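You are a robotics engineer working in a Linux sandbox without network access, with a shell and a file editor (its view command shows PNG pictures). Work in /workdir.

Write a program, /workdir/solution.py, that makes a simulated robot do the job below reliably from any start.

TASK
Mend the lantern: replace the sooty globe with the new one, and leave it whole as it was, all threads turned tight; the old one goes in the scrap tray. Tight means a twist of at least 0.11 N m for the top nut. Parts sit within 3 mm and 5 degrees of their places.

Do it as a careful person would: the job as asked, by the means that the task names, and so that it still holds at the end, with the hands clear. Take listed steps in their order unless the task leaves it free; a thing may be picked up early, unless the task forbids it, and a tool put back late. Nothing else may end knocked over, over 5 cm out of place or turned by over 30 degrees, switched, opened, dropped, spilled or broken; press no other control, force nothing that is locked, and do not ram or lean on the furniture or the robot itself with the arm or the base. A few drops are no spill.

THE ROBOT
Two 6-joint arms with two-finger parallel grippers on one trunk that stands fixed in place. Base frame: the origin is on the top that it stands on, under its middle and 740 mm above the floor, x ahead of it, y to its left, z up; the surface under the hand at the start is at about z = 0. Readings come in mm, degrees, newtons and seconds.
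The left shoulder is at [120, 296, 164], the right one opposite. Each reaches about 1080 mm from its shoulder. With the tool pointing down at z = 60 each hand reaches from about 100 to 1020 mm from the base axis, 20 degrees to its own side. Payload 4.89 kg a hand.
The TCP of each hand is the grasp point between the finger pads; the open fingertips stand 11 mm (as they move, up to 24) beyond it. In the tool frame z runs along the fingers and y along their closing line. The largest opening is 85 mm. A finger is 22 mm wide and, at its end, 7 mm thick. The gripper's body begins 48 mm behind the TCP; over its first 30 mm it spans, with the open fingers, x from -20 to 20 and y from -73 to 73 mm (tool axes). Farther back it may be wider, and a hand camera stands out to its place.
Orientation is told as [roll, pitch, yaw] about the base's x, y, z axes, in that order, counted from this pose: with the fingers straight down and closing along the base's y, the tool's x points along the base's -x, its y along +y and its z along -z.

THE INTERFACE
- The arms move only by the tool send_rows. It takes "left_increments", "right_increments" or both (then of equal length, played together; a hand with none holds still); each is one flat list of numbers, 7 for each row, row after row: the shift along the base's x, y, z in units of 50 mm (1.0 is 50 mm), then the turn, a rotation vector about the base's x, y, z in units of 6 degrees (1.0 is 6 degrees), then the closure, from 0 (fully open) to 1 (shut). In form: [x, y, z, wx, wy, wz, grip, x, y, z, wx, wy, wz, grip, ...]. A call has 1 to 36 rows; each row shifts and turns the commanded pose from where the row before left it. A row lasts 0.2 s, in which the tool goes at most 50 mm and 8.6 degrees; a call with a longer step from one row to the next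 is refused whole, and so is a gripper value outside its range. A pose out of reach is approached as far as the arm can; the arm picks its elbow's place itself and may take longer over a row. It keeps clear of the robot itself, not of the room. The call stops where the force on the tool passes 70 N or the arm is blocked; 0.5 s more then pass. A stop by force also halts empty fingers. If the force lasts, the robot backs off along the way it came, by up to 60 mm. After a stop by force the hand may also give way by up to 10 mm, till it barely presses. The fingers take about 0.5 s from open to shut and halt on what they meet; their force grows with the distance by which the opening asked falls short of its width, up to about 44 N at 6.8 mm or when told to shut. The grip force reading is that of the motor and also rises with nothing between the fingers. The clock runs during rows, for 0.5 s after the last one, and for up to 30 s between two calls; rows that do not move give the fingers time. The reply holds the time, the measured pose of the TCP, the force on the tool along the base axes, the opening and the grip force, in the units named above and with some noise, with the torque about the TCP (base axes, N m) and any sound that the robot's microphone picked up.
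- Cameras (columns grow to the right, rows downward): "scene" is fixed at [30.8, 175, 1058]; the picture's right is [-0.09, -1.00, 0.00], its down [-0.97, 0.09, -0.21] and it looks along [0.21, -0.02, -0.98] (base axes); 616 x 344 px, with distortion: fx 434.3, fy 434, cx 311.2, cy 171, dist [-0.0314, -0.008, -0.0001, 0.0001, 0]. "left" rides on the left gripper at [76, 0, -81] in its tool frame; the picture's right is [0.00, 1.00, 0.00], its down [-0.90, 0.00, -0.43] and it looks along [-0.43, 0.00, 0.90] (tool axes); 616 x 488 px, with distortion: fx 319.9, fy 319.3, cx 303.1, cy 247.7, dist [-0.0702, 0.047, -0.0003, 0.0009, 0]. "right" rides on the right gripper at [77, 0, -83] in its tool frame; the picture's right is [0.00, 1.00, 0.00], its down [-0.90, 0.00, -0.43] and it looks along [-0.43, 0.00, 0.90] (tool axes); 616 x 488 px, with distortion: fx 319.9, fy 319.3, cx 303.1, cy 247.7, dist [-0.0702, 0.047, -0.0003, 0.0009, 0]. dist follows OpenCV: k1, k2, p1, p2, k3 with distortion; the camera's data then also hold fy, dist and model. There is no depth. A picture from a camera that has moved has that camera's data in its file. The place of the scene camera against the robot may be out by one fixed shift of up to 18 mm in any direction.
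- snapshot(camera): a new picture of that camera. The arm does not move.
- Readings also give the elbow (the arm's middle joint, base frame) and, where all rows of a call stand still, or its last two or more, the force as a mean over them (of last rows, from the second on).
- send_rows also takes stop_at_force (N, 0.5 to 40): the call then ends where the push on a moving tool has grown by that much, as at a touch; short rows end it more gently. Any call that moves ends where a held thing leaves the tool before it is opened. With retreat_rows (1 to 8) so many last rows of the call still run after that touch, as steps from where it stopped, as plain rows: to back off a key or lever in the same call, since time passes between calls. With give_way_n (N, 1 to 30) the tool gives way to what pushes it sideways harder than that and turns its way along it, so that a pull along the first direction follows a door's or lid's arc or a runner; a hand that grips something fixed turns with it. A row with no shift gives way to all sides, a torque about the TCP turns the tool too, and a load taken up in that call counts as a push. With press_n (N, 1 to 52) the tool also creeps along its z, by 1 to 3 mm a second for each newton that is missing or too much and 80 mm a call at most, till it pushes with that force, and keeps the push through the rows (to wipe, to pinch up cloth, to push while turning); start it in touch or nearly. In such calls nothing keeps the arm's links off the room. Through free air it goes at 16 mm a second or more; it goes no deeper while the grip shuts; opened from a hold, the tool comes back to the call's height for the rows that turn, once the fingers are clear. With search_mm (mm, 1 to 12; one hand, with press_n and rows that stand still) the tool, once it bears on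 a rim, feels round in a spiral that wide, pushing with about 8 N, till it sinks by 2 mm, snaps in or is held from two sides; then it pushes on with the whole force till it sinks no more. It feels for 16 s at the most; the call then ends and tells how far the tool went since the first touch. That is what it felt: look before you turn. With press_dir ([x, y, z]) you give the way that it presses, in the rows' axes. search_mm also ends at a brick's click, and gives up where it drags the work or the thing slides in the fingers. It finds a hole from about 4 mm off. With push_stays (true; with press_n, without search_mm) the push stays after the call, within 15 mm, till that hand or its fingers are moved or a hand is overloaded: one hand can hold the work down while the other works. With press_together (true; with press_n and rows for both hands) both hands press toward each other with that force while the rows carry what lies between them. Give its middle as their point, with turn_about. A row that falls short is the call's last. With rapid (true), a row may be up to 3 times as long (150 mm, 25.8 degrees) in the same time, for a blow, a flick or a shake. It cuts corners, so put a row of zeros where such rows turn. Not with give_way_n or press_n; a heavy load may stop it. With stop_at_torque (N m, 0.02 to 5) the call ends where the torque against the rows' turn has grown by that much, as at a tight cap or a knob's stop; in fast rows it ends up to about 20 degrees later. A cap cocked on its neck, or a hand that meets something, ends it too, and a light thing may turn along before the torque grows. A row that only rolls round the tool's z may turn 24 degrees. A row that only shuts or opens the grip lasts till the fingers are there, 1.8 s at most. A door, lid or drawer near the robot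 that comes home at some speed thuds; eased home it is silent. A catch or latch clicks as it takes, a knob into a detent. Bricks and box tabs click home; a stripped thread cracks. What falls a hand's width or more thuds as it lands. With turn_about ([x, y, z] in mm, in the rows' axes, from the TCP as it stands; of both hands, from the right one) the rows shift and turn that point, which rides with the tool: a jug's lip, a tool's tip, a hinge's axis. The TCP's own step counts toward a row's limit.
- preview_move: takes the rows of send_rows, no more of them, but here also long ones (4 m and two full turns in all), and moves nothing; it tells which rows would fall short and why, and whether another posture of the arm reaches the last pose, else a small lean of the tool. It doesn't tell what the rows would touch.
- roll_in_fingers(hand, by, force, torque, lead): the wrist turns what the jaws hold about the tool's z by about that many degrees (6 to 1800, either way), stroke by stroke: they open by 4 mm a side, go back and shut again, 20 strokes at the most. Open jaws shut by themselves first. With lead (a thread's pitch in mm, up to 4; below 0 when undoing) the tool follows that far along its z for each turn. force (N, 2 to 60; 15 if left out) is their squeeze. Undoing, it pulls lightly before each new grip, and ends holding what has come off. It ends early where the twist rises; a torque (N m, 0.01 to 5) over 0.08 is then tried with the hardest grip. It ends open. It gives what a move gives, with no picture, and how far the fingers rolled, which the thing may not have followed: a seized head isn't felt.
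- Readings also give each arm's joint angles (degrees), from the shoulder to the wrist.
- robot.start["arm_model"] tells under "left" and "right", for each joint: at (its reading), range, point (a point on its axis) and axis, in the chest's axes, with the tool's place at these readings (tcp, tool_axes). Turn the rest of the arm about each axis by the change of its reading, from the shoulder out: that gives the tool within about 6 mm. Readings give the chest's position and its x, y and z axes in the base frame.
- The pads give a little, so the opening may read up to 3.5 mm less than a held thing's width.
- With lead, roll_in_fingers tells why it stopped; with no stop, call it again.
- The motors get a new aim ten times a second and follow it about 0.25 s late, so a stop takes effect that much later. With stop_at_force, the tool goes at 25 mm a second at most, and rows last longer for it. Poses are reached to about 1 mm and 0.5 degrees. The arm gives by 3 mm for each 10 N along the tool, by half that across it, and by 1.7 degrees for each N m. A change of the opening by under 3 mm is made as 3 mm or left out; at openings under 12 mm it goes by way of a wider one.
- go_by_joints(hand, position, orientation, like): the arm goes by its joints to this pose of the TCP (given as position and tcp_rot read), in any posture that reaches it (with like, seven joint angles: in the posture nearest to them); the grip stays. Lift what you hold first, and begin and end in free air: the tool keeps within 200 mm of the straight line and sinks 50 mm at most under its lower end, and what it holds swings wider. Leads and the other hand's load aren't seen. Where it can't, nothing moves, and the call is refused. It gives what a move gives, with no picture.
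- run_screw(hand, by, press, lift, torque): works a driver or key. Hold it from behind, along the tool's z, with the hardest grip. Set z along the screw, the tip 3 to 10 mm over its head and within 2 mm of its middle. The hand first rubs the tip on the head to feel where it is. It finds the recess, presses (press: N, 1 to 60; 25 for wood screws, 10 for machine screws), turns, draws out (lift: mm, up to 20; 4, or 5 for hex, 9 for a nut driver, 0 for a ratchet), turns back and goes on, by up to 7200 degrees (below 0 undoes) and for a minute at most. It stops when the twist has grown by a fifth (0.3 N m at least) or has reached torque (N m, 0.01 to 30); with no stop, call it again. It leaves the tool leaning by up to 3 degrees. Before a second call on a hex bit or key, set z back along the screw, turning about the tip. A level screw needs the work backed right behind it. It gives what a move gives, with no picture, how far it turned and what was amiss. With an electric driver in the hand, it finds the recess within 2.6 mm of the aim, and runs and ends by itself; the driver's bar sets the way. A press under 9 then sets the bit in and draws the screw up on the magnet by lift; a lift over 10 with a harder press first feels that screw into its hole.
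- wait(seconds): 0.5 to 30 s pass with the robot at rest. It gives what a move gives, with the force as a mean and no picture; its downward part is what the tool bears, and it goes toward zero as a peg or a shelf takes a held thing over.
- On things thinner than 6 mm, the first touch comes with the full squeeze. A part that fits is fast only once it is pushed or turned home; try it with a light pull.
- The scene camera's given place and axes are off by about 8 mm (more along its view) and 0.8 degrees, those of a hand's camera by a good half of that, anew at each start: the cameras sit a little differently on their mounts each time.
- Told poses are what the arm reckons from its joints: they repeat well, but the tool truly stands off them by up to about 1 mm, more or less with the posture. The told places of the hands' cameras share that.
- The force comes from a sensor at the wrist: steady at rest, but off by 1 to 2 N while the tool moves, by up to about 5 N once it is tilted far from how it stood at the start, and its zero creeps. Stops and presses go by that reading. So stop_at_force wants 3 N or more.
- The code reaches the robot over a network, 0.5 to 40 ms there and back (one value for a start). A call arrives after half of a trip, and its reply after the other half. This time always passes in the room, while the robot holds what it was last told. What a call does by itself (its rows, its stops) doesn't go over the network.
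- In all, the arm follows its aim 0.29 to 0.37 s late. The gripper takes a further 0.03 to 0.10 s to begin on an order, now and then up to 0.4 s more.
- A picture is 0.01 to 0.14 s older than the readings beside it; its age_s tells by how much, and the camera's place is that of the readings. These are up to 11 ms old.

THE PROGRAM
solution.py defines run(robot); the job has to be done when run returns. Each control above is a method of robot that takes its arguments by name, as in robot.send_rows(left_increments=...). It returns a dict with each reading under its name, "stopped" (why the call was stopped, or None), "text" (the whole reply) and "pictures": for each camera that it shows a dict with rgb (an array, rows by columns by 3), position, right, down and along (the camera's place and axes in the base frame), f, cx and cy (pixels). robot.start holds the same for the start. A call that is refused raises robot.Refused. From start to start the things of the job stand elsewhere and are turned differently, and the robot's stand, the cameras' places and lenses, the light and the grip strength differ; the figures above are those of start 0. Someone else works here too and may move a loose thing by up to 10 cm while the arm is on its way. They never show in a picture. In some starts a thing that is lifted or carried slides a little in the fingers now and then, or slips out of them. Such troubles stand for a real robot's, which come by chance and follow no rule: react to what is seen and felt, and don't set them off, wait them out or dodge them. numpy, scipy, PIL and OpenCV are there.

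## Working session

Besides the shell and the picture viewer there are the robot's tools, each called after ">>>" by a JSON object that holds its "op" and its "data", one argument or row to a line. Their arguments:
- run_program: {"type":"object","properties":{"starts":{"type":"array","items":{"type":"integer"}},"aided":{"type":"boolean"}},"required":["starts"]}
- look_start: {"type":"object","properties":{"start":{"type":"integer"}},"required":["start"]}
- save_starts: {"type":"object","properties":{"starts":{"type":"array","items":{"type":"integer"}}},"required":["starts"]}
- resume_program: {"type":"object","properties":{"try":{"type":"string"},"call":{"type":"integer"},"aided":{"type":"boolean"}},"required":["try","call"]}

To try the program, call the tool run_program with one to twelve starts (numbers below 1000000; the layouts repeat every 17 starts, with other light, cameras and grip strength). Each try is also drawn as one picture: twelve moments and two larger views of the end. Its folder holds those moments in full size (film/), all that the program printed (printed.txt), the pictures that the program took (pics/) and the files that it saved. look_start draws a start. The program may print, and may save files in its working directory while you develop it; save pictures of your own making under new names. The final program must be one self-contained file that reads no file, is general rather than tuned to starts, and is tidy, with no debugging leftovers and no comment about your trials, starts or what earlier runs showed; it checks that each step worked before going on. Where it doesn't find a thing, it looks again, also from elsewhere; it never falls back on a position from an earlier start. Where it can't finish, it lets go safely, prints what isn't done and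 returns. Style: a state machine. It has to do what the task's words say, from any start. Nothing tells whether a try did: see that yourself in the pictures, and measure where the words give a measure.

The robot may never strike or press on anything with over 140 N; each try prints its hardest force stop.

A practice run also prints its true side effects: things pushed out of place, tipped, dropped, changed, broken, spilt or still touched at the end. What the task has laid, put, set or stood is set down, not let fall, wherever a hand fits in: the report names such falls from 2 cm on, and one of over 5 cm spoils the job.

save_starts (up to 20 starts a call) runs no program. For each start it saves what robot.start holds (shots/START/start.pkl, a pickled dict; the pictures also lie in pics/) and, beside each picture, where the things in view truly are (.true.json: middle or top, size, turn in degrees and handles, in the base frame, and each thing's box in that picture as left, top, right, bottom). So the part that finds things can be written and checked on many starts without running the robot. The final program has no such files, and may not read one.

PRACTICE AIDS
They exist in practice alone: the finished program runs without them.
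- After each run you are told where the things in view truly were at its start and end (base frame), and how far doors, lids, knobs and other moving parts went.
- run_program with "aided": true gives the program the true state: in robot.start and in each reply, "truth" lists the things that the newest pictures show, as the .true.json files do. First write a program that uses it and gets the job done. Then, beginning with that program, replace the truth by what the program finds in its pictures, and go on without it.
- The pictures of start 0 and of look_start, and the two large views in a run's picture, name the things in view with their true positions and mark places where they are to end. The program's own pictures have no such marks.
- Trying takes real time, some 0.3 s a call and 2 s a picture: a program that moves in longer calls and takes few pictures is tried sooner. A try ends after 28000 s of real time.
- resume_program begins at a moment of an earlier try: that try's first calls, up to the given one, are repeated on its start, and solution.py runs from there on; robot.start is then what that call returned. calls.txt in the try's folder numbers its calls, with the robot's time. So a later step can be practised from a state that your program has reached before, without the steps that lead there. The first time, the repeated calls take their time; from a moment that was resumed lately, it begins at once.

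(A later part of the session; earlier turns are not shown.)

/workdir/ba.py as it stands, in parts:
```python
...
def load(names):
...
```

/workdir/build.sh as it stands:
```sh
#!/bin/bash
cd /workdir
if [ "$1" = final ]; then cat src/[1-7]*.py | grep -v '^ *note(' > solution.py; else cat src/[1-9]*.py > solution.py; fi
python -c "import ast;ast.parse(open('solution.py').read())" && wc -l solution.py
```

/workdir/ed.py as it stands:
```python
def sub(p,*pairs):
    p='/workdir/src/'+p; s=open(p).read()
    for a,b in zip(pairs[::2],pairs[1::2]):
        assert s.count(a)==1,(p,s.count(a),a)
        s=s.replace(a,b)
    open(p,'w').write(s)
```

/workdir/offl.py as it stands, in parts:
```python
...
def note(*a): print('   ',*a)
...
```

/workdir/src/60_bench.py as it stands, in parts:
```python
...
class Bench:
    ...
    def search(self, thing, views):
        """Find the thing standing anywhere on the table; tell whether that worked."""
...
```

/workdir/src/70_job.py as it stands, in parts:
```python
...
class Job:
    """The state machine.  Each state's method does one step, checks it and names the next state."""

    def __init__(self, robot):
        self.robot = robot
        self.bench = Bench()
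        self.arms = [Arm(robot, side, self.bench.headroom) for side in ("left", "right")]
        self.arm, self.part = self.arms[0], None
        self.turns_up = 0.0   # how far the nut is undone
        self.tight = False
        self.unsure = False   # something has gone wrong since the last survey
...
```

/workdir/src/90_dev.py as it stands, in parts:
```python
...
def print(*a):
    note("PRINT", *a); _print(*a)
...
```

>>> {"op": "run_program", "data": {
  "starts": [58,59,60,61,62,63,64,65],
  "aided": true
}}

```text
start 58: the program ran to its end; ended at 564 s after 309 calls; force stops 0; side effects: none; picture: runs/028_start58/film.png
truly, at the start (base frame, mm): lantern tank middle [40.0, 153.0, 97.0], turned -113.0 degrees; new globe middle [251.0, 69.0, 35.0], turned -57.0 degrees; lantern hood middle [40.0, 153.0, 165.0], turned -113.0 degrees; top nut middle [40.0, 153.0, 194.0], turned -113.0 degrees; scrap tray top [375.0, 332.0, 4.0], turned -135.0 degrees
truly, at the end (base frame, mm): lantern tank middle [37.0, 151.0, 97.0], turned -114.0 degrees; lantern hood middle [37.0, 152.0, 164.0], turned -82.0 degrees; top nut middle [37.0, 151.0, 194.0], turned -175.0 degrees; sooty globe middle [376.0, 328.0, 39.0], turned -72.0 degrees; scrap tray top [375.0, 332.0, 4.0], turned -135.0 degrees; scrap tray middle [375.0, 332.0, 13.0], turned -135.0 degrees
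The lantern is mended.
310 calls 924 s

start 59: the program ran to its end; ended at 506 s after 296 calls; force stops 0; side effects: none; picture: runs/028_start59/film.png
truly, at the start (base frame, mm): lantern tank middle [216.0, 108.0, 97.0], turned -68.0 degrees; new globe middle [99.0, -43.0, 35.0], turned 29.0 degrees; lantern hood middle [216.0, 108.0, 165.0], turned -68.0 degrees; top nut middle [216.0, 108.0, 194.0], turned -68.0 degrees; scrap tray top [375.0, 332.0, 4.0], turned -135.0 degrees; lantern leaflet middle [572.0, 24.0, 133.0], turned -148.0 degrees; scrap tray middle [375.0, 332.0, 13.0], turned -135.0 degrees
truly, at the end (base frame, mm): lantern tank middle [215.0, 104.0, 97.0], turned -68.0 degrees; lantern hood middle [215.0, 104.0, 164.0], turned -59.0 degrees; top nut middle [215.0, 104.0, 194.0], turned 107.0 degrees; sooty globe middle [378.0, 330.0, 39.0], turned -27.0 degrees; scrap tray top [375.0, 332.0, 4.0], turned -135.0 degrees; scrap tray middle [375.0, 332.0, 13.0], turned -135.0 degrees
The lantern is mended.
297 calls 803 s

start 60: the program ran to its end; ended at 517 s after 287 calls; force stops 0; side effects: none; picture: runs/028_start60/film.png
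truly, at the start (base frame, mm): lantern tank middle [230.0, 111.0, 97.0], turned -146.0 degrees; new globe middle [103.0, 162.0, 35.0], turned 62.0 degrees; lantern hood middle [230.0, 111.0, 165.0], turned -146.0 degrees; top nut middle [230.0, 111.0, 194.0], turned -146.0 degrees; scrap tray top [445.0, 403.0, 4.0], turned -135.0 degrees; scrap tray middle [445.0, 403.0, 13.0], turned -135.0 degrees
truly, at the end (base frame, mm): lantern tank middle [227.0, 109.0, 97.0], turned -149.0 degrees; lantern hood middle [227.0, 109.0, 164.0], turned -137.0 degrees; top nut middle [227.0, 109.0, 194.0], turned 58.0 degrees; sooty globe middle [449.0, 404.0, 39.0], turned -115.0 degrees; scrap tray top [445.0, 403.0, 4.0], turned -135.0 degrees; scrap tray middle [445.0, 403.0, 13.0], turned -135.0 degrees
The lantern is mended.
288 calls 828 s

start 61: the program ran to its end; ended at 665 s after 411 calls; force stops 0; side effects: none; picture: runs/028_start61/film.png
truly, at the start (base frame, mm): lantern tank middle [131.0, -15.0, 97.0], turned -95.0 degrees; new globe middle [199.0, -178.0, 35.0], turned -23.0 degrees; lantern hood middle [131.0, -15.0, 165.0], turned -95.0 degrees; top nut middle [131.0, -15.0, 194.0], turned -95.0 degrees; scrap tray top [191.0, 146.0, 4.0], turned 7.0 degrees; lantern leaflet middle [517.0, 388.0, 133.0], turned -100.0 degrees
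truly, at the end (base frame, mm): lantern tank middle [131.0, -11.0, 97.0], turned -98.0 degrees; new globe middle [131.0, -11.0, 119.0], turned -90.0 degrees; lantern hood middle [131.0, -11.0, 164.0], turned -86.0 degrees; top nut middle [131.0, -11.0, 194.0], turned -136.0 degrees; sooty globe middle [193.0, 149.0, 39.0], turned -39.0 degrees; scrap tray top [191.0, 146.0, 4.0], turned 7.0 degrees; lantern leaflet middle [517.0, 388.0, 133.0], turned -100.0 degrees
thread: the part has slipped out of the left hand
The lantern is mended.
412 calls 982 s

start 62: the program ran to its end; ended at 707 s after 422 calls; force stops 0; side effects: none; picture: runs/028_start62/film.png
truly, at the start (base frame, mm): lantern tank middle [273.0, 1.0, 97.0], turned -154.0 degrees; new globe middle [102.0, 90.0, 35.0], turned 52.0 degrees; lantern hood middle [273.0, 1.0, 165.0], turned -154.0 degrees; top nut middle [273.0, 1.0, 194.0], turned -154.0 degrees; scrap tray top [375.0, 332.0, 4.0], turned -135.0 degrees; lantern leaflet middle [650.0, 211.0, 133.0], turned -149.0 degrees; scrap tray middle [375.0, 332.0, 13.0], turned -135.0 degrees
truly, at the end (base frame, mm): lantern tank middle [272.0, -3.0, 97.0], turned -155.0 degrees; lantern hood middle [272.0, -3.0, 164.0], turned -154.0 degrees; top nut middle [272.0, -3.0, 194.0], turned -166.0 degrees; sooty globe middle [374.0, 333.0, 39.0], turned -128.0 degrees; scrap tray top [375.0, 332.0, 4.0], turned -135.0 degrees; scrap tray middle [375.0, 332.0, 13.0], turned -135.0 degrees
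park: the part has slipped out of the left hand
The lantern is mended.
423 calls 1044 s

start 63: the program ran to its end; ended at 503 s after 294 calls; force stops 0; side effects: none; picture: runs/028_start63/film.png
truly, at the start (base frame, mm): lantern tank middle [206.0, 155.0, 97.0], turned -168.0 degrees; new globe middle [181.0, -94.0, 35.0], turned 16.0 degrees; lantern hood middle [206.0, 155.0, 165.0], turned -168.0 degrees; top nut middle [206.0, 155.0, 194.0], turned -168.0 degrees; sooty globe middle [206.0, 155.0, 119.0], turned -168.0 degrees; scrap tray top [445.0, 403.0, 4.0], turned -135.0 degrees
truly, at the end (base frame, mm): lantern tank middle [204.0, 157.0, 97.0], turned -171.0 degrees; lantern hood middle [204.0, 157.0, 164.0], turned -171.0 degrees; top nut middle [204.0, 157.0, 194.0], turned 21.0 degrees; sooty globe middle [447.0, 403.0, 39.0], turned -148.0 degrees; scrap tray top [445.0, 403.0, 4.0], turned -135.0 degrees; scrap tray middle [445.0, 403.0, 13.0], turned -135.0 degrees
The lantern is mended.
295 calls 838 s

start 64: the program ran to its end; ended at 499 s after 291 calls; force stops 0; side effects: none; picture: runs/028_start64/film.png
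truly, at the start (base frame, mm): lantern tank middle [287.0, 135.0, 97.0], turned -73.0 degrees; new globe middle [49.0, 114.0, 35.0], turned -126.0 degrees; lantern hood middle [287.0, 135.0, 165.0], turned -73.0 degrees; top nut middle [287.0, 135.0, 194.0], turned -73.0 degrees; sooty globe middle [287.0, 135.0, 119.0], turned -73.0 degrees; scrap tray top [445.0, 403.0, 4.0], turned -135.0 degrees; lantern leaflet middle [679.0, 149.0, 133.0], turned -134.0 degrees
truly, at the end (base frame, mm): lantern tank middle [292.0, 136.0, 97.0], turned -88.0 degrees; new globe middle [293.0, 137.0, 119.0], turned -113.0 degrees; lantern hood middle [293.0, 136.0, 164.0], turned -88.0 degrees; top nut middle [292.0, 136.0, 194.0], turned -57.0 degrees; sooty globe middle [449.0, 402.0, 39.0], turned -55.0 degrees; scrap tray top [445.0, 403.0, 4.0], turned -135.0 degrees; scrap tray middle [445.0, 403.0, 13.0], turned -135.0 degrees
The lantern is mended.
292 calls 814 s

start 65: the program ran to its end; ended at 532 s after 305 calls; force stops 0; side effects: none; picture: runs/028_start65/film.png
truly, at the start (base frame, mm): lantern tank middle [207.0, 47.0, 97.0], turned -109.0 degrees; new globe middle [295.0, -127.0, 35.0], turned 3.0 degrees; lantern hood middle [207.0, 47.0, 165.0], turned -109.0 degrees; top nut middle [207.0, 47.0, 194.0], turned -109.0 degrees; scrap tray top [280.0, 350.0, 4.0], turned -90.0 degrees; lantern leaflet middle [562.0, 404.0, 133.0], turned -91.0 degrees
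truly, at the end (base frame, mm): lantern tank middle [205.0, 44.0, 97.0], turned -112.0 degrees; lantern hood middle [205.0, 44.0, 164.0], turned 139.0 degrees; top nut middle [205.0, 44.0, 194.0], turned 94.0 degrees; sooty globe middle [278.0, 348.0, 39.0], turned -82.0 degrees; scrap tray top [280.0, 350.0, 4.0], turned -90.0 degrees; lantern leaflet middle [562.0, 404.0, 133.0], turned -91.0 degrees; scrap tray middle [280.0, 350.0, 13.0], turned -90.0 degrees
The lantern is mended.
306 calls 855 s
```

```bash
cd /workdir && python lg.py 028_start64 | grep -n "SNAP.*tank\|tighten\|holds_fast" | cut -c1-190 | head -60
```

```text
3:4 survey..ook_round SNAP tank[287,135,97]y-73t0 new[49,114,35]y-126t0 hood[287,135,165]y-73t0 nut[287,135,194]y-73t0 soo[287,135,119]y-73t0 tray[445,403,13]y-135t0
81:69 144.8 unscrew/holds_fast/feel l x16 {saf: 9.699193495931546} [288.9,135.2,215.2] [0.1,0.3,119.4] F[0.6,-0.6,0.5] T0.01 g24.5/19.4 STOP 12 force on
82:70 145.8 unscrew/holds_fast l x2 [288.9,135.2,215.2] [0.1,0.2,119.4] F[1.0,-0.9,0.5] T0.01 g24.5/19.1
87:75 162.4 unscrew/holds_fast/feel l x16 {saf: 9.765780079128216} [289.3,135.2,223.5] [0.2,0.1,119.1] F[-0.2,-1.0,-0.4] T-0.01 g24.5/19.3
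89:77 unscrew..past_load SNAP tank[289,135,97]y-71t0 hood[289,135,165]y-71t0 nut[289,135,209]y164t0 soo[289,136,119]y-71t0
286:213 339.4 thread/holds_fast/feel l x16 {saf: 7.753234063627348} [291.3,134.4,217.2] [-0.1,0.4,-180.0] F[0.8,1.6,-1.4] T0.0 g24.5/19.7 STOP 10 force on
287:214 340.4 thread/holds_fast l x2 [291.2,134.5,217.2] [0.0,0.5,-179.9] F[1.1,1.4,-0.7] T0.01 g24.5/19.7
293:221 run_down..close_in SNAP tank[291,135,97]y-73t0 new[291,136,119]y-99t0 hood[290,136,165]y-73t0 nut[291,135,200]y165t0
334:261 tighten../close_in/go l x28 [291.5,135.4,229.0] [-0.3,0.3,120.5] F[0.0,-0.3,1.2] T0.02 g85.2/0.1
335:262 tighten..close_in SNAP tank[292,136,97]y-88t0 new[293,136,119]y-113t0 hood[292,136,164]y-88t0 nut[292,136,194]y-43t0
337:263 tighten../close_in/go l x2 [292.5,135.8,229.1] [-0.3,0.3,120.4] F[-0.3,-0.5,1.1] T0.02 g85.2/0.0
338:264 tighten../close_in/feel l x6 {saf: 3.5} [293.4,135.2,210.8] [-0.3,0.3,120.4] F[-0.3,-0.4,1.3] T0.01 g85.2/0.0
339:265 tighten..close_in SNAP 
341:266 tighten../close_in/settle l x2 [293.1,136.1,210.9] [-0.3,0.3,120.4] F[-0.3,-0.9,1.4] T0.02 g85.2/0.0
342:267 474.2 tighten/clasp/grip l x2 [292.7,135.7,210.7] [-0.2,0.3,120.4] F[-2.5,-2.0,1.4] T0.03 g24.5/27.4
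343:268 475.2 tighten l x2 {press_n: 12} [292.3,135.5,210.5] [-0.2,0.3,120.5] F[-5.4,0.1,12.2] T0.03 g24.5/27.3
344:269 477.0 tighten l x6 {press_n: 12} [292.5,135.5,210.4] [0.0,0.3,112.9] F[-5.7,-0.6,12.0] T0.14 g24.5/27.7
345:270 478.2 tighten l x3 {press_n: 12} [292.5,135.5,210.3] [0.0,0.4,109.9] F[-5.6,-0.4,12.0] T0.15 g24.5/28.2
346:271 479.4 tighten l x3 {press_n: 12} [292.6,135.6,210.5] [0.0,0.4,107.0] F[-5.5,-0.3,12.2] T0.16 g24.8/28.2
347:272 480.5 tighten l x3 {press_n: 12} [292.7,135.7,210.3] [0.0,0.5,104.1] F[-5.7,-0.7,12.3] T0.25 g24.8/28.1
348:273 482.3 tighten/let_go/grip l x2 [292.5,135.7,210.1] [0.0,0.5,104.1] F[-0.3,-1.0,1.4] T0.01 g85.2/0.1
349:274 483.3 tighten/go l x2 [292.9,136.1,241.4] [-0.2,0.2,103.5] F[-0.2,-0.7,0.8] T0.0 g85.2/0.1
350:275 484.3 tighten/go l x2 [293.4,135.0,244.6] [-0.2,0.2,104.1] F[-0.3,-0.8,0.6] T0.0 g85.2/0.0
```

View /workdir/runs/028_start65/film.png

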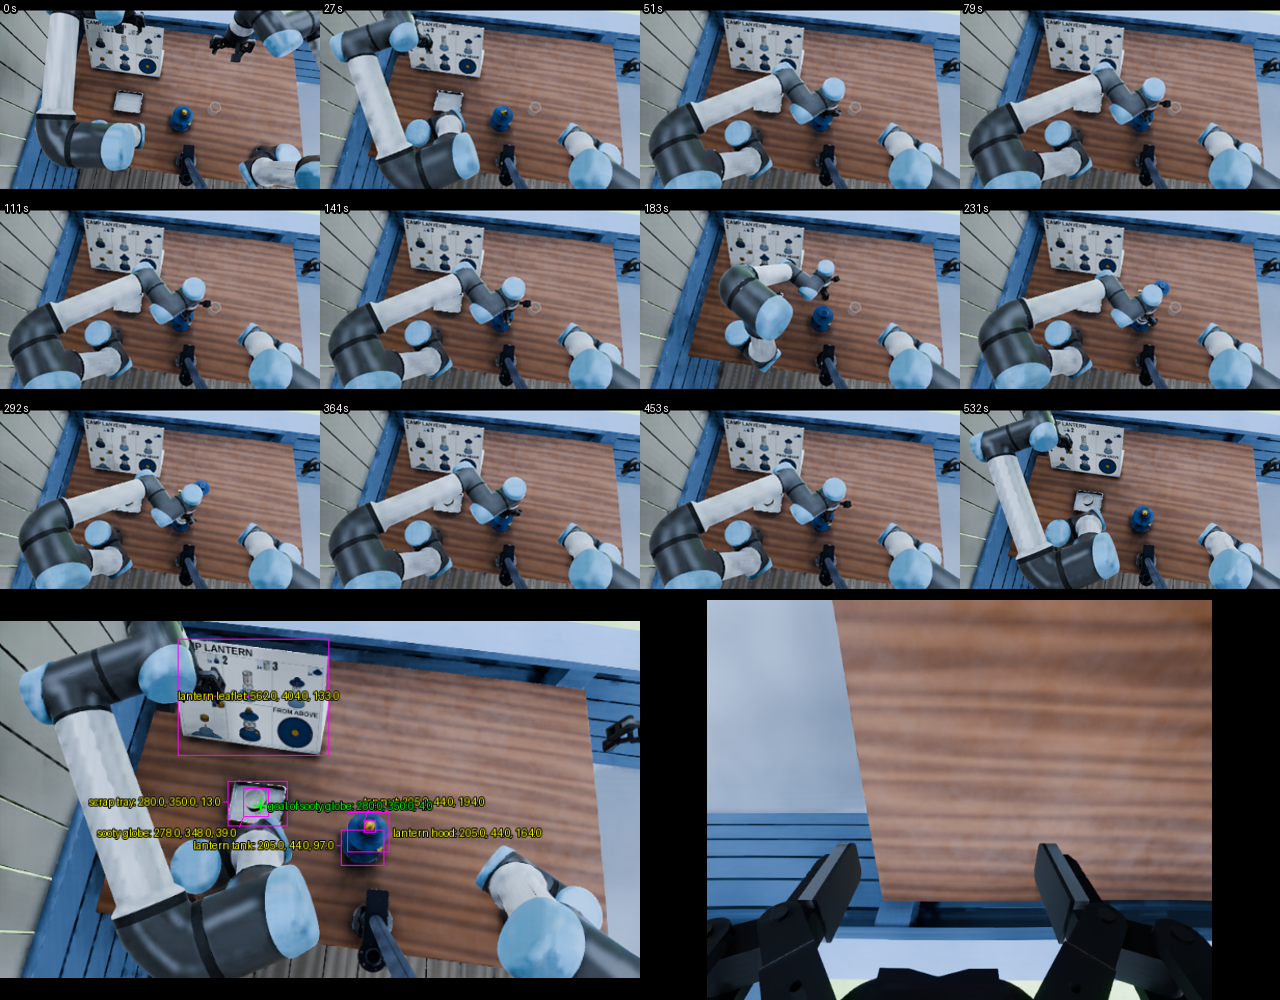

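```bash
cd /workdir && python lg.py 028_start64 222 261 190 | grep -v "^ \*" | cut -c1-190; for r in runs/02[568]_*; do grep "run_down/stroke" $r/log.txt | tail -1 | sed -E 's/.* x([0-9]+) .*\] \[([^]]*)\] F\[([^]]*)\] T([-0-9.]+) .*row ([0-9]+).*/x\1 row \5 T\4 F\3/' | cut -c1-60 | tr '\n' ';'; done
```

```text
222 run_down../close_in/go l x2 [292.9,134.0,230.2] [-0.1,-0.1,120.5] F[-0.2,-0.8,0.9] T0.0 g85.2/0.1
223 run_down../close_in/go l x2 [292.0,136.0,229.0] [-0.1,-0.1,120.5] F[0.1,-0.8,0.8] T-0.01 g85.2/0.0
224 run_down../close_in/feel l x5 {saf: 3.5} [291.1,135.8,216.1] [-0.1,-0.1,120.5] F[-0.2,-0.6,1.0] T0.0 g85.2/0.0
225 run_down..close_in SNAP 
226 run_down../close_in/settle l x2 [291.1,135.8,216.2] [-0.1,-0.1,120.5] F[-0.4,-0.6,1.0] T0.0 g85.2/0.1
227 run_down../close_in/settle l x2 [292.6,135.2,216.1] [-0.1,-0.1,120.5] F[0.3,-0.6,1.0] T0.01 g85.2/0.0
228 359.5 run_down/clasp/grip l x2 [292.2,135.0,216.3] [0.1,0.4,120.4] F[-2.7,-1.8,1.5] T0.0 g24.5/19.9
229 365.4 run_down/stroke l x27 {press_n: 4,sat: 0.08} [293.4,136.0,215.2] [-0.2,0.1,-179.7] F[1.4,2.4,3.4] T0.0 g24.5/19.7
230 367.5 run_down/regrip/grip l x2 [294.0,136.5,215.1] [-0.1,0.1,-179.7] F[0.1,-0.6,0.8] T0.0 g60.0/0.0
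231 371.3 run_down/regrip/go l x16 [291.4,134.4,214.0] [0.0,0.0,120.3] F[-0.3,-0.4,0.5] T0.0 g60.0/0.0
232 run_down../clasp/grip l x2 [291.8,134.7,214.3] [-0.2,0.0,120.3] F[2.3,0.3,0.7] T-0.01 g24.5/19.9
233 380.4 run_down/stroke l x27 {press_n: 4,sat: 0.08} [292.5,134.6,213.7] [0.0,0.2,-179.8] F[3.6,-0.3,2.8] T0.0 g24.5/19.9
234 382.4 run_down/regrip/grip l x2 [293.6,134.7,213.5] [0.0,0.1,-179.8] F[-0.2,-0.7,1.0] T0.01 g60.9/0.0
235 386.2 run_down/regrip/go l x16 [291.4,133.9,213.4] [0.3,0.0,120.4] F[-0.1,-0.9,0.6] T0.0 g60.9/0.2
236 run_down../clasp/grip l x2 [291.8,134.2,213.8] [0.1,0.1,120.5] F[1.9,0.6,0.6] T0.0 g24.5/19.9
237 394.4 run_down/stroke l x27 {press_n: 4,sat: 0.08} [292.0,133.6,212.4] [0.3,0.4,-179.8] F[3.1,-2.6,2.9] T-0.01 g24.5/19.5
238 396.6 run_down/regrip/grip l x2 [292.8,133.0,212.2] [0.2,0.3,-179.9] F[0.2,-0.9,0.5] T0.0 g59.7/0.1
239 400.4 run_down/regrip/go l x16 [290.4,136.1,212.8] [0.1,-0.1,120.7] F[0.2,-1.4,0.5] T0.0 g59.7/0.1
240 401.4 run_down/regrip/go l x2 [292.4,135.4,213.7] [0.1,-0.1,120.6] F[-0.6,-0.9,0.6] T0.0 g59.7/0.1
241 run_down../clasp/grip l x2 [292.4,135.5,213.9] [-0.3,0.0,120.1] F[-0.8,-0.7,3.3] T-0.02 g24.5/19.9
242 412.6 run_down/stroke l x27 {press_n: 4,sat: 0.08} [290.7,135.4,213.8] [0.1,-0.3,-179.8] F[-3.6,-0.9,3.9] T-0.01 g24.5/19.4
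243 414.6 run_down/regrip/grip l x2 [290.0,135.6,213.5] [0.1,-0.2,-179.7] F[-0.1,-0.6,0.9] T-0.01 g60.0/0.1
244 418.4 run_down/regrip/go l x16 [294.5,135.2,212.3] [-0.2,0.1,120.3] F[-0.4,-0.9,0.7] T0.01 g60.0/0.0
245 419.4 run_down/regrip/go l x2 [292.1,135.6,212.3] [-0.2,0.1,120.3] F[0.2,-0.8,0.8] T0.02 g60.0/0.0
246 run_down../clasp/grip l x2 [290.9,134.8,212.3] [0.0,0.1,120.3] F[-2.5,-1.7,1.3] T0.0 g24.5/20.6
247 427.3 run_down/stroke l x27 {press_n: 4,sat: 0.08} [291.4,135.1,211.4] [-0.1,-0.3,-179.6] F[-3.9,-1.3,4.5] T0.01 g24.5/19.9
248 428.9 run_down/regrip/grip l x2 [291.1,135.1,211.3] [-0.1,-0.3,-179.6] F[-0.2,-0.7,1.3] T0.0 g60.0/0.1
249 432.7 run_down/regrip/go l x16 [292.1,135.6,211.6] [0.0,-0.2,120.3] F[0.1,-0.4,0.7] T0.0 g60.0/0.0
250 run_down../clasp/grip l x2 [291.6,135.1,211.6] [0.1,-0.2,120.3] F[-2.4,-1.7,1.2] T0.0 g24.5/19.9
251 441.7 run_down/stroke l x36 {press_n: 4,sat: 0.08} [291.2,135.6,211.0] [-0.2,-0.1,-91.6] F[-3.2,0.7,3.9] T0.01 g24.5/20.6
252 445.4 run_down/stroke l x16 {press_n: 4,sat: 0.08} [291.3,135.3,210.7] [-0.2,-0.1,-179.9] F[-1.2,-0.1,4.0] T0.02 g24.5/19.9
253 446.6 run_down/regrip/grip l x2 [291.3,135.2,209.5] [-0.2,-0.1,-179.9] F[-0.4,-0.7,0.9] T0.01 g60.0/0.0
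254 450.4 run_down/regrip/go l x16 [292.0,135.5,210.2] [0.1,-0.2,120.6] F[-0.3,-0.4,0.9] T0.0 g60.0/0.1
255 run_down../clasp/grip l x2 [291.4,135.3,210.0] [0.1,-0.2,120.6] F[-1.2,-0.9,0.9] T0.01 g24.5/20.3
256 460.3 run_down/stroke l x36 {press_n: 4,sat: 0.08} [292.0,135.4,209.4] [-0.3,0.2,-88.0] F[1.1,-0.6,1.1] T-0.1 g24.5/19.1 STOP 36 torque grew
257 461.7 run_down/let_go/grip l x2 [292.0,135.4,209.2] [-0.3,0.1,-88.0] F[-0.5,-0.5,0.9] T0.0 g85.2/0.1
258 462.7 run_down/go l x2 [291.4,135.8,245.2] [-0.3,0.1,-88.0] F[-0.1,-0.7,0.6] T0.0 g85.2/0.0
261 tighten../close_in/go l x28 [291.5,135.4,229.0] [-0.3,0.3,120.5] F[0.0,-0.3,1.2] T0.02 g85.2/0.1
x36 row 21 T-0.07 F0.8, 0.0, 0.6;x36 row 12 T-0.08 F-0.2, 0.2, 0.2;x36 row 11 T-0.07 F0.6, -0.4, 0.9;x36 row 15 T-0.09 F-0.6, -0.1, 0.3;x36 row 14 T-0.1 F1.6, -0.4, 0.8;x36 row 11 T-0.08 F-0.1, -0.5, -0.2;x36 row 17 T-0.11 F0.7, 0.0, 0.2;x36 row 11 T-0.06 F-0.1, 0.0, 1.0;x36 row 16 T-0.12 F0.4, -0.2, 0.4;x36 row 12 T-0.11 F0.0, -0.2, 1.3;x36 row 16 T-0.08 F0.0, -0.2, 0.5;x36 row 12 T-0.09 F0.2, 0.0, -0.5;x36 row 12 T-0.09 F0.2, -0.2, 0.1;x36 row 13 T-0.1 F1.1, -0.4, 0.8;x36 row 11 T-0.06 F0.0, 0.0, 0.4;x36 row 14 T-0.08 F0.4, 0.6, -0.1;x36 row 25 T-0.04 F0.3, 1.0, 0.2;x36 row 11 T-0.06 F-0.1, 0.3, 0.8;x36 row 13 T-0.1 F0.6, 1.0, -0.1;x36 row 17 T-0.1 F0.4, 0.5, -0.2;x36 row 13 T-0.06 F-0.2, -0.1, -0.6;x36 row 12 T-0.1 F0.5, -0.5, 1.3;x36 row 19 T-0.07 F0.9, -0.3, 1.4;x36 row 11 T-0.08 F-0.6, -0.8, 0.7;x36 row 9 T-0.11 F-0.5, -0.3, 0.2;x36 row 11 T-0.1 F1.3, -0.1, 0.8;x36 row 15 T-0.04 F-0.6, -1.1, -0.8;x36 row 14 T-0.07 F-0.5, -0.4, 0.4;x36 row 16 T-0.07 F-0.2, -0.1, 0.0;x36 row 17 T-0.08 F0.5, -0.1, 0.7;x36 row 36 T-0.1 F1.1, -0.6, 1.1;x36 row 12 T-0.04 F-0.1, 0.7, 0.5;
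```

```bash
cd /workdir && cat > yawstat.py <<'E'
import sys,glob,re
for pat in sys.argv[1:]:
  for d in sorted(glob.glob(f'runs/{pat}*')):
    seq=[]
    for l in open(d+'/log.txt'):
        m=re.search(r'^\d+ (\w+)\S* SNAP.* tank\[[^]]*\]y(-?\d+)',l)
        if m:
            y=int(m[2])
            if not seq or abs((y-seq[-1][1]+180)%360-180)>=2: seq.append((m[1],y))
    print(d[5:],' '.join(f"{a[:5]}{(y-seq[0][1]+180)%360-180:+d}" for a,y in seq[1:]))
E
python yawstat.py 025 026 028
```

```text
025_start34 unscr+14 run_d+12 tight+7
025_start35 
025_start36 
025_start37 unscr+2 tight+0 inspe-3
025_start38 unscr+6 tight+4
025_start39 unscr+3
025_start40 unscr+4 run_d+2 tight-3
025_start41 tight-2
025_start42 surve-32 tight-34
025_start43 unscr+2
025_start44 unscr+4 run_d+1 tight-3
025_start45 
026_start46 surve+2 tight-1
026_start47 surve+2 tight-1
026_start48 inspe-3
026_start49 unscr+13 tight+9 inspe+6
026_start50 unscr+2 run_d+0 inspe-4
026_start51 
026_start52 inspe-2
026_start53 unscr+2 run_d-3 tight-7
026_start54 run_d-4
026_start55 
026_start56 
026_start57 tight-4
028_start58 unscr+2 tight+0
028_start59 unscr+2 tight+0
028_start60 tight-3
028_start61 tight-2
028_start62 
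028_start63 run_d-2
028_start64 unscr+2 run_d+0 tight-15
028_start65 tight-3
```

```bash
cd /workdir && for r in 025_start34 026_start49 025_start38 025_start35; do echo $r; python lg.py $r 20 56 150 | grep "unscrew" | grep -v "close_in\|SNAP\|circle" | head -7; done; python - <<'E'
import pickle
L=pickle.load(open('/workdir/runs/028_start64/log.pkl','rb'))
print(L[256][2]['text'][:900])
E
```

```text
025_start34
22 unscrew../overlook/tr l x15 [249.5,83.7,400.0] [0.1,0.0,-40.1] F[0.2,0.1,0.2] T-0.01 g85.1/0.0
40 53.0 unscrew/clasp/grip l x2 [204.5,116.0,211.3] [-0.1,0.0,169.7] F[0.4,2.3,0.4] T0.01 g24.8/28.2
41 54.1 unscrew l x2 {press_n: 12} [204.6,115.7,210.5] [-0.3,0.0,169.6] F[-1.2,6.4,14.0] T-0.06 g24.8/28.5
42 58.2 unscrew l x17 {press_n: 12} [203.9,115.8,207.9] [-0.2,0.1,-130.6] F[-4.0,5.8,14.0] T-0.04 g24.5/32.9
43 60.2 unscrew/clasp/grip l x2 [203.4,116.6,207.6] [0.0,0.0,-130.5] F[-0.5,1.2,0.6] T0.0 g24.5/21.4
44 66.5 unscrew/stroke l x22 {press_n: 4,sat: 0.1} [204.4,114.7,209.8] [0.2,0.1,110.0] F[0.2,-4.6,4.5] T-0.01 g24.5/20.6
45 68.8 unscrew/regrip/grip l x2 [204.6,114.2,209.6] [0.2,0.0,110.0] F[0.1,0.1,0.1] T0.01 g60.5/0.0
026_start49
22 unscrew../overlook/tr l x16 [225.7,2.9,399.9] [-0.1,0.0,-50.8] F[0.5,0.9,0.0] T0.05 g85.2/0.1
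38 49.0 unscrew/clasp/grip l x2 [194.4,46.3,210.9] [0.2,-0.1,159.3] F[0.5,2.6,0.1] T0.0 g25.2/21.7
39 50.0 unscrew l x2 {press_n: 12} [195.1,45.8,208.3] [0.1,-0.1,159.3] F[0.3,5.9,9.6] T0.05 g25.2/21.4
40 54.0 unscrew l x17 {press_n: 12} [193.9,46.1,208.2] [-0.4,0.0,-141.2] F[-2.6,5.3,11.3] T-0.02 g24.4/20.6
41 55.9 unscrew/clasp/grip l x2 [193.7,46.5,208.0] [-0.3,0.1,-141.1] F[-0.9,2.0,-0.2] T0.02 g24.4/20.9
42 64.1 unscrew/stroke l x22 {press_n: 4,sat: 0.1} [194.2,44.8,209.4] [0.2,0.3,99.5] F[-0.5,-3.9,4.1] T0.0 g24.4/21.3
43 66.2 unscrew/regrip/grip l x2 [194.4,44.1,209.4] [0.2,0.2,99.6] F[0.2,0.2,-0.2] T0.0 g60.4/0.1
025_start38
22 unscrew../overlook/tr l x12 [268.7,174.3,400.1] [0.0,-0.2,-24.7] F[0.5,0.1,0.4] T0.0 g85.1/0.0
38 50.2 unscrew/clasp/grip l x2 [223.8,197.8,211.1] [-0.1,0.0,-175.0] F[0.4,2.6,1.6] T0.01 g24.8/31.0
39 51.3 unscrew l x2 {press_n: 12} [223.9,198.4,210.9] [-0.1,0.0,-175.1] F[-1.6,5.5,12.4] T-0.06 g24.8/31.3
40 55.4 unscrew l x17 {press_n: 12} [223.0,197.9,210.7] [0.2,-0.1,-115.2] F[-2.6,1.3,12.0] T-0.01 g24.8/30.7
41 56.9 unscrew/clasp/grip l x2 [223.0,197.9,210.7] [0.2,-0.1,-115.2] F[0.2,-0.3,0.9] T-0.02 g24.8/19.0
42 62.0 unscrew/stroke l x22 {press_n: 4,sat: 0.1} [223.4,197.1,211.3] [0.1,0.1,125.3] F[1.0,-3.3,2.6] T-0.01 g24.4/19.3
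43 63.2 unscrew/regrip/grip l x2 [223.0,197.9,210.3] [0.1,0.1,125.3] F[0.0,0.1,1.0] T0.01 g60.0/0.0
025_start35
22 unscrew../overlook/tr l x17 [243.9,-29.4,399.9] [-0.1,-0.1,-51.5] F[0.2,0.3,-0.3] T0.0 g85.1/0.1
39 51.7 unscrew/clasp/grip l x2 [205.6,12.2,211.7] [0.0,-0.3,158.1] F[-0.7,-2.5,0.7] T0.0 g25.1/34.4
40 52.8 unscrew l x2 {press_n: 12} [205.6,12.1,211.6] [0.1,-0.2,158.1] F[-2.7,-0.8,14.9] T0.0 g25.1/34.3
41 56.9 unscrew l x17 {press_n: 12} [205.4,13.0,209.3] [0.1,0.0,-141.9] F[-1.1,1.9,10.8] T-0.02 g24.4/40.7
42 58.4 unscrew/clasp/grip l x2 [205.4,13.0,209.3] [0.1,0.0,-141.9] F[0.1,0.2,0.2] T-0.01 g24.4/26.6
43 63.4 unscrew/stroke l x22 {press_n: 4,sat: 0.1} [205.3,11.5,210.1] [0.1,0.0,98.3] F[-0.9,-3.9,3.6] T-0.02 g24.4/26.1
44 65.5 unscrew/regrip/grip l x2 [205.1,10.9,209.9] [0.1,0.0,98.3] F[-0.2,0.5,0.0] T-0.01 g60.7/0.1
time: 460.3
left_position: [292.0, 135.4, 209.4]
left_tcp_rot: [-0.3, 0.2, -88.0]
left_force: [1.1, -0.6, 1.1]
left_ft_torque: [0.05, -0.1, -0.1]
left_finger_gap: 24.5
left_finger_force: 19.1
left_joint angles: [29.4, -18.0, 0.0, 125.3, 106.9, 90.0, -58.6]
left_elbow: [-57.8, 477.9, 567.9]
right_position: [370.2, -440.0, 400.4]
right_tcp_rot: [-0.2, 0.0, -0.2]
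right_force: [-0.1, -0.4, 0.1]
right_ft_torque: [0.07, -0.03, -0.02]
right_finger_gap: 85.2
right_finger_force: 0.0
right_joint angles: [-29.0, -27.8, 0.0, 102.6, 75.0, 90.2, -28.9]
right_elbow: [-109.9, -318.0, 539.9]
left joints allow a turn about the tool's z of: [110.0, -230.0]
chest position: [0.1, -0.2, 163.8]
chest axes: [[1.0, 0.0, 0.0], [0.0, 1.0, 0.0], [0.0, 0.0, 1.0]]
stopped in row 36 (left hand): the torque grew by the amount asked; the commanded pose is now the measured one
```

```bash
cd /workdir && for r in runs/02[568]_*; do echo -n "${r: -2}: "; grep -E "^[0-9]+ [0-9.]+ tighten/move" $r/log.txt | sed -E 's/.* T([-0-9.]+) .*/\1/' | tr '\n' ' '; echo; done
```

```text
34: 0.11 0.13 0.16 0.14 0.21 0.25 
35: -0.03 0.13 0.14 0.16 0.17 0.21 0.29 
36: 0.01 0.11 0.14 0.15 0.18 0.22 0.24 
37: 0.06 0.05 -0.01 0.14 0.15 0.13 0.08 0.12 0.21 
38: 0.02 0.1 0.09 0.04 0.17 0.16 0.22 0.23 
39: 0.1 0.12 0.13 0.14 0.16 0.21 0.29 
40: 0.05 0.22 
41: -0.02 0.12 0.15 0.12 0.17 0.23 
42: 0.02 0.2 0.2 0.21 
43: -0.1 0.08 0.1 0.11 0.15 0.19 0.14 0.19 0.24 
44: 0.04 0.19 0.21 0.22 0.1 0.16 0.17 0.23 0.23 0.18 0.21 0.22 0.18 0.18 0.05 0.25 
45: -0.03 0.1 0.17 0.18 0.23 
46: -0.04 0.15 0.12 0.14 0.16 0.18 0.25 
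47: -0.01 -0.04 0.15 0.11 0.15 0.16 0.27 
48: 0.05 0.08 0.11 0.14 0.15 0.15 0.15 0.05 0.14 0.08 0.13 0.12 0.09 0.21 0.2 0.26 
49: 0.01 0.15 0.17 0.1 0.11 0.09 0.13 0.24 
50: 0.08 0.11 0.11 0.12 0.14 0.14 0.03 0.14 0.09 0.09 0.13 0.16 0.18 0.14 0.22 
51: 0.01 0.14 0.14 0.21 0.24 
52: -0.06 0.0 0.29 
53: 0.01 0.13 0.08 0.05 -0.01 0.27 
54: -0.05 0.11 0.14 0.15 0.2 0.25 
55: 0.03 0.05 -0.03 0.18 0.05 0.02 0.16 0.17 0.17 0.17 0.25 
56: 0.08 0.16 0.21 0.24 
57: -0.03 0.12 0.09 0.14 0.15 0.21 
58: 0.02 0.11 0.11 0.13 0.17 0.12 -0.03 0.08 0.19 0.29 
59: 0.04 0.12 0.14 0.19 0.19 0.24 
60: 0.04 0.1 0.13 0.17 0.24 
61: 0.04 0.12 0.0 0.06 0.19 0.24 0.32 
62: 0.06 0.18 0.2 0.21 0.26 
63: -0.04 0.14 0.15 0.19 0.2 0.2 0.25 
64: 0.03 0.14 0.15 0.16 0.25 
65: 0.01 0.08 0.15 0.16 0.22 0.24 
```

```bash
cd /workdir && sed -n '250,262p' runs/028_start64/calls.txt; cat buildx.sh; cat > /tmp/x.py <<'E'
import numpy as np
def run(robot):
    def show(tag):
        r = robot.snapshot(camera="left")
        print(tag, r["left_tcp_rot"], r["left_force"], r["left_ft_torque"][2], [(t["name"][-4:], round(t["yaw"], 1)) for t in r["truth"] if t["name"][-3:] in ("ank", "nut", "ood")])
    show("before")
    g = 1 - 19.5 / 85
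    r = robot.send_rows(left_increments=[0, 0, 0, 0, 0, -0.98, g] * 36, press_n=PRESS, stop_at_torque=0.08)
    print(r["stopped"])
    show("after")
E
(echo "PRESS=4"; cat /tmp/x.py) > solution.py
```

```text
250 433.9 s send_rows
251 441.7 s send_rows
252 445.4 s send_rows
253 446.6 s send_rows
254 450.4 s send_rows
255 452.4 s send_rows
256 460.3 s send_rows
257 461.7 s send_rows
258 462.7 s send_rows
259 462.7 s preview_move
260 462.7 s preview_move
261 468.9 s send_rows
262 468.9 s snapshot
#!/bin/bash
cd /workdir; ./build.sh; cat exp_drop.py >> solution.py; echo "$1" >> solution.py; python -c "import ast;ast.parse(open('solution.py').read())"
```

>>> {"op": "resume_program", "data": {
  "try": "028_start64",
  "call": 255,
  "aided": true
}}

```text
start 64: the program crashed; ended at 452 s after 1 calls; force stops 0; side effects: lantern nut is still touched; picture: runs/029_start64/film.png
truly, at the start (base frame, mm): lantern tank middle [287.0, 135.0, 97.0], turned -73.0 degrees; new globe middle [49.0, 114.0, 35.0], turned -126.0 degrees; lantern hood middle [287.0, 135.0, 165.0], turned -73.0 degrees; top nut middle [287.0, 135.0, 194.0], turned -73.0 degrees; sooty globe middle [287.0, 135.0, 119.0], turned -73.0 degrees; scrap tray top [445.0, 403.0, 4.0], turned -135.0 degrees; lantern leaflet middle [679.0, 149.0, 133.0], turned -134.0 degrees
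truly, at the end (base frame, mm): lantern tank middle [291.0, 136.0, 97.0], turned -87.0 degrees; new globe middle [292.0, 136.0, 119.0], turned -112.0 degrees; lantern hood middle [292.0, 136.0, 165.0], turned -87.0 degrees; top nut middle [291.0, 136.0, 195.0], turned 165.0 degrees; sooty globe middle [449.0, 402.0, 39.0], turned -55.0 degrees; scrap tray top [445.0, 403.0, 4.0], turned -135.0 degrees; scrap tray middle [445.0, 403.0, 13.0], turned -135.0 degrees; lantern leaflet middle [679.0, 149.0, 133.0], turned -134.0 degrees
Traceback (most recent call last):
  File "solution.py", line 7, in run
    show("before")
    ~~~~^^^^^^^^^^
  File "solution.py", line 6, in show
    print(tag, r["left_tcp_rot"], r["left_force"], r["left_ft_torque"][2], [(t["name"][-4:], round(t["yaw"], 1)) for t in r["truth"] if t["name"][-3:] in ("ank", "nut", "ood")])
               ~^^^^^^^^^^^^^^^^
KeyError: 'left_tcp_rot'
```

```bash
cd /workdir && cat > solution.py <<'E'
import numpy as np
def run(robot):
    def show(tag, r):
        s = robot.snapshot(camera="left")
        print(tag, r["left_tcp_rot"][2], r["left_force"], r["left_ft_torque"][2], [(t["name"][-4:], round(t["yaw"], 1)) for t in s["truth"] if t["name"][-3:] in ("ank", "nut")])
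    g = 1 - 19.5 / 85
    r = robot.send_rows(left_increments=[0, 0, 0, 0, 0, -0.98, g] * 33, press_n=4, stop_at_torque=0.08)
    show("a", r)
    for i in range(8):
        r = robot.send_rows(left_increments=[0, 0, 0, 0, 0, -0.5, g] * 3 + [0, 0, 0, 0, 0, 0, g], press_n=4)
        show(i, r)
    robot.send_rows(left_increments=[0, 0, 0, 0, 0, 0, 0] * 2)
    robot.send_rows(left_increments=[0, 0, 0.8, 0, 0, 0, 0] * 2)
E
```

```text
(no output)
```

>>> {"op": "resume_program", "data": {
  "try": "028_start64",
  "call": 255,
  "aided": true
}}

```text
start 64: the program ran to its end; ended at 473 s after 20 calls; force stops 0; side effects: none; picture: runs/030_start64/film.png
truly, at the start (base frame, mm): lantern tank middle [287.0, 135.0, 97.0], turned -73.0 degrees; new globe middle [49.0, 114.0, 35.0], turned -126.0 degrees; lantern hood middle [287.0, 135.0, 165.0], turned -73.0 degrees; top nut middle [287.0, 135.0, 194.0], turned -73.0 degrees; sooty globe middle [287.0, 135.0, 119.0], turned -73.0 degrees; scrap tray top [445.0, 403.0, 4.0], turned -135.0 degrees; lantern leaflet middle [679.0, 149.0, 133.0], turned -134.0 degrees
truly, at the end (base frame, mm): lantern tank middle [292.0, 135.0, 97.0], turned -88.0 degrees; new globe middle [293.0, 136.0, 119.0], turned -113.0 degrees; lantern hood middle [293.0, 136.0, 164.0], turned -88.0 degrees; top nut middle [292.0, 135.0, 194.0], turned -68.0 degrees; sooty globe middle [449.0, 402.0, 39.0], turned -55.0 degrees; scrap tray middle [445.0, 403.0, 13.0], turned -135.0 degrees; lantern leaflet middle [679.0, 149.0, 133.0], turned -134.0 degrees
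a -73.4 [-1.5, 1.9, 2.0] 0.04 [('tank', -87.0), (' nut', -29.0)]
0 -82.3 [-1.3, 2.0, 2.0] 0.05 [('tank', -87.0), (' nut', -37.0)]
1 -91.4 [-1.3, 0.2, 3.8] 0.11 [('tank', -88.0), (' nut', -46.0)]
2 -100.2 [-1.5, 0.3, 4.1] 0.2 [('tank', -88.0), (' nut', -54.0)]
3 -109.1 [-0.9, 0.1, 3.8] 0.16 [('tank', -88.0), (' nut', -59.0)]
4 -118.2 [0.0, -0.8, 2.8] 0.08 [('tank', -88.0), (' nut', -59.0)]
5 -127.5 [-0.5, -1.1, 4.2] 0.02 [('tank', -88.0), (' nut', -59.0)]
6 -136.2 [-0.2, -0.3, 4.3] 0.14 [('tank', -88.0), (' nut', -61.0)]
7 -145.2 [-0.3, -0.6, 4.3] 0.21 [('tank', -88.0), (' nut', -68.0)]
```

```bash
cd /workdir && for r in runs/028_*; do echo -n "${r: -2}: "; grep -E "holds_fast/feel" $r/log.txt | sed -E 's/^[0-9]+ [0-9.]+ (.)[^[]*\[[^,]*,[^,]*, ([0-9.]+)\].* F\[[^,]*,[^,]*, ([-0-9.]+)\].* g[0-9./]+ ?(s?).*/\1 z\2 F\3 \4;/' | tr '\n' ' '; echo; done; for s in 61 62; do n=$(grep -B3 "PRINT.*slipped" runs/028_start$s/log.txt | grep -E "^[0-9]" | tail -1 | cut -d' ' -f1); python lg.py 028_start$s $((n-2)) $((n+70)) 170 | grep -E "PRINT|EXAMINED|glimpses|^$n |nut\[|hood\[" | head -12; done
```

```text
58: u z215.0 F-0.8 s; u z223.2 F-0.7 ; t z227.3 F-0.8 ; t z219.5 F-1.8 s; 
59: u z216.2 F-0.1 s; u z223.1 F-0.8 ; t z216.7 F-1.4 s; 
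60: u z218.6 F-10.6 ; u z222.9 F-0.9 ; t z216.3 F-1.8 s; 
61: u z217.1 F0.2 s; u z222.7 F-1.3 ; t z217.1 F-1.3 s; 
62: u z215.6 F-0.2 s; u z222.8 F-0.6 ; t z215.6 F-3.0 s; 
63: u z215.5 F-0.6 s; u z222.8 F-0.6 ; t z216.8 F-1.2 s; 
64: u z215.2 F0.5 s; u z223.5 F-0.4 ; t z217.2 F-1.4 s; 
65: u z215.2 F-1.0 s; u z222.7 F-2.0 ; t z218.9 F-10.2 ; 
209 332.9 thread/line_up/tr l x17 [255.0,-66.2,78.0] [0.0,0.1,99.8] F[-0.4,-0.3,-0.4] T0.02 g19.6/0.1 STOP 6 held thing
 * PRINT thread: the part has slipped out of the left hand
215 survey..ook_round SNAP nut[243,-82,10]y63t180
 * glimpses [(array([243.,-81.]),0.66)]
 * EXAMINED top nut Where.TABLE [243.17 -80.95 10. ] 180.00 [ 0. 0. -1.] 0.85 [ 2.08 -0.47 -1.28 0.01 -0.03 -0.3 ]
250 take..past_load SNAP nut[244,-80,22]y61t179
257 park..past_load SNAP nut[286,-99,41]y-110t75
268 seek..overlook SNAP nut[283,-101,13]y-115t90
 * glimpses [(array([ 282.,-100.]),0.22)]
 * EXAMINED top nut Where.TABLE [282.89 -99.76 12.4 ] 90.00 [-0.91 0.42 0. ] 0.66 [ 2.08 -0.47 -1.28 0.01 -0.03 -0.3 ]
78 unscrew..past_load SNAP tank[272,0,97]y-153t0 hood[272,0,165]y-153t0 nut[272,0,209]y89t0
80 172.2 park/set_down/tr l x16 [284.1,-175.0,53.7] [-0.1,-0.3,92.7] F[0.2,0.0,0.4] T0.01 g19.1/0.0 STOP 15 held thing
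 * PRINT park: the part has slipped out of the left hand
86 survey..ook_round SNAP nut[273,-110,10]y-43t180 soo[272,0,119]y-153t0
 * glimpses [(array([ 273.,-111.]),0.35)]
 * EXAMINED top nut Where.TABLE [ 272.45 -111.19 10. ] 180.00 [ 0. 0. -1.] 0.75 [ 3.89 1.48 1.22 -0.01 -0.05 0.61]
128 take..past_load SNAP hood[271,0,218]y-152t0
131 park..past_load SNAP hood[270,167,46]y-134t0
136 park..set_down SNAP hood[271,167,20]y-134t0
```

```bash
cd /workdir && ./build.sh final && grep -n "note\|truth\|pickle\|open(" solution.py; awk 'length>115{print FILENAME":"FNR": "length}' solution.py; python -m pyflakes solution.py 2>&1 | head; python -m pycodestyle --max-line-length=120 solution.py 2>&1 | head -5; python - <<'E'
import ast,re,collections
s=open('/workdir/solution.py').read(); t=ast.parse(s)
words=collections.Counter(re.findall(r'\w+',s))
for n in ast.walk(t):
    if isinstance(n,(ast.FunctionDef,ast.ClassDef)) and words[n.name]<2: print('unused',n.name)
    if isinstance(n,ast.FunctionDef):
        st={x.id for x in ast.walk(n) if isinstance(x,ast.Name) and isinstance(x.ctx,ast.Store)}|{a.arg for a in n.args.args}
        ld={x.id for x in ast.walk(n) if isinstance(x,ast.Name) and isinstance(x.ctx,ast.Load)}
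        if st-ld-{'_','self'}: print(n.name,st-ld)
for n in t.body:
    if isinstance(n,ast.Assign):
        for x in ast.walk(n.targets[0]):
            if isinstance(x,ast.Name) and words[x.id]<2: print('unused',x.id)
E
grep -n "#" solution.py | grep -v "# ---" | cut -c1-150
```

```text
1753 solution.py
solution.py:176: 116
solution.py:493: 116
solution.py:494: 118
solution.py:504: 118
solution.py:702: 116
solution.py:734: 116
solution.py:922: 117
solution.py:1004: 116
solution.py:1063: 116
solution.py:1453: 119
solution.py:1697: 119
python3.13: No module named pyflakes
python3.13: No module named pycodestyle
unused __post_init__
unused seek
unused plan
unused unscrew
unused tighten
unused inspect
60:# The shapes of the things
65:    profile: list                                # (radius, height), from the foot up
66:    rings: list = field(default_factory=list)    # (radius, height, kind of edge)
67:    walls: list = field(default_factory=list)    # (radius, from height, to height, kind of edge)
68:    signs: list = field(default_factory=list)    # (mark, height, inner radius, outer radius, weight)
101:# The same parts as they show when they have fallen over.
124:VALVE = (54.0, 78.0)   # radius and height within which the lantern's valve and filler cap stay
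130:# Pictures
225:# Fitting outlines
278:SILHOUETTES = ("blue", "gold", "glass", "grey")   # kinds of edge that have the room behind them
416:# Searching
418:SURE, LIKELY = 0.6, 0.35   # shares of an outline that lie on edges of the picture
545:# The arms
549:SQUEEZE, FIRM = 5.5, 9.0   # by how much the opening asked falls short of a part's width
551:CRUISE = 320.0             # height of the TCP at which the empty hand passes over everything
552:PALM = [                   # balls (x, y, z, radius) round the hand, its camera and its plug box
600:    radius: float          # where on the part the pads touch
602:    way: float             # the angle from its axis to the side that the hand comes from
603:    back: float            # how far the TCP stays behind the pads' touch
604:    width: float           # the opening with the part in it
605:    pinch: bool = False    # the fingers close in a plane through its axis instead of across it
606:    anyhow: bool = False   # they take it as if it stood upright, and let it turn between them
637:        self.load = None   # what it carries, as a Body in tool axes
655:    # What it holds
679:    # Its own shape
711:    # Moving
824:# What stands where
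827:    TABLE = auto()     # loose, anywhere
828:    LANTERN = auto()   # in its place on the lantern
829:    ROD = auto()       # round the lantern's rod, but not put there properly
840:    seat: float = 0.0       # height of its foot on the lantern
841:    holds: list = ()        # the first is the usual one, from its top
843:    rests: tuple = ()       # the tilts at which it can come to rest after a fall
845:    axes: np.ndarray = None   # None while it stands upright
866:LEEWAY = 27.0              # more than a part can slide down in the fingers and still be held
867:MAST = np.array(           # upright columns (x, y, radius, top) that cover the camera mast
918:    # The order of work
937:    # Finding things
942:        if sum(len(edge[1]) for edge in outline(known, view)) < 15:   # it is hidden from here
1031:    # Room to work in
1076:# The job
1096:SURVEYS = [  # rounds of looks: (arm, x, y, backward lean of the tool)
1099:HOVER = 245.0     # height of the TCP at which the open hand clears the lantern
1101:TURNS = 6.0       # about so many take the nut from the hood to the rod's end
1103:PULL = 3.5        # well under the lantern's weight
1116:        self.turns_up = 0.0   # how far the nut is undone
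1118:        self.unsure = False   # something has gone wrong since the last survey
1134:    # States
1269:        for nudge in (0.0, 1.5, -1.5):   # the fingers centre the nut only along their closing line
1369:    # Planning
1448:                    camera_below = axes[:, 0] @ body.axes[:, 2] < -0.2   # once the part is stood up
1455:    # Looking
1586:    # Handling
1709:        if self.part is self.bench.hood:   # the globe under it may be at fault
1713:    # Turning the nut
```

```bash
cd /workdir && python - <<'E'
from ed import sub
sub('70_job.py','''    """The state machine.  Each state's method does one step, checks it and names the next state."""
''','''    """The state machine.  The method named like a state does that step, checks it and names the next state.

    After SURVEY, PLAN calls for one step after another:
      the nut comes off (UNSCREW, PARK), then the hood (TAKE, PARK) and the sooty globe (TAKE, SCRAP);
      the new globe and the hood go on (TAKE, SEAT), then the nut (TAKE, THREAD, RUN_DOWN, TIGHTEN).
    INSPECT ends the job.  A step that fails leads to RECOVER and a new SURVEY, a part that has gone
    astray to SEEK, and too many failures to GIVE_UP.
    """
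''')
E
./build.sh final && python -c "import solution; print(solution.run)" && grep -c "note(" solution.py; md5sum solution.py; cp solution.py final_a.py
```

```text
1760 solution.py
<function run at 0x7f84c8958400>
0
17e3dd8309b688d3fe3774bcdf52dd24  solution.py
```

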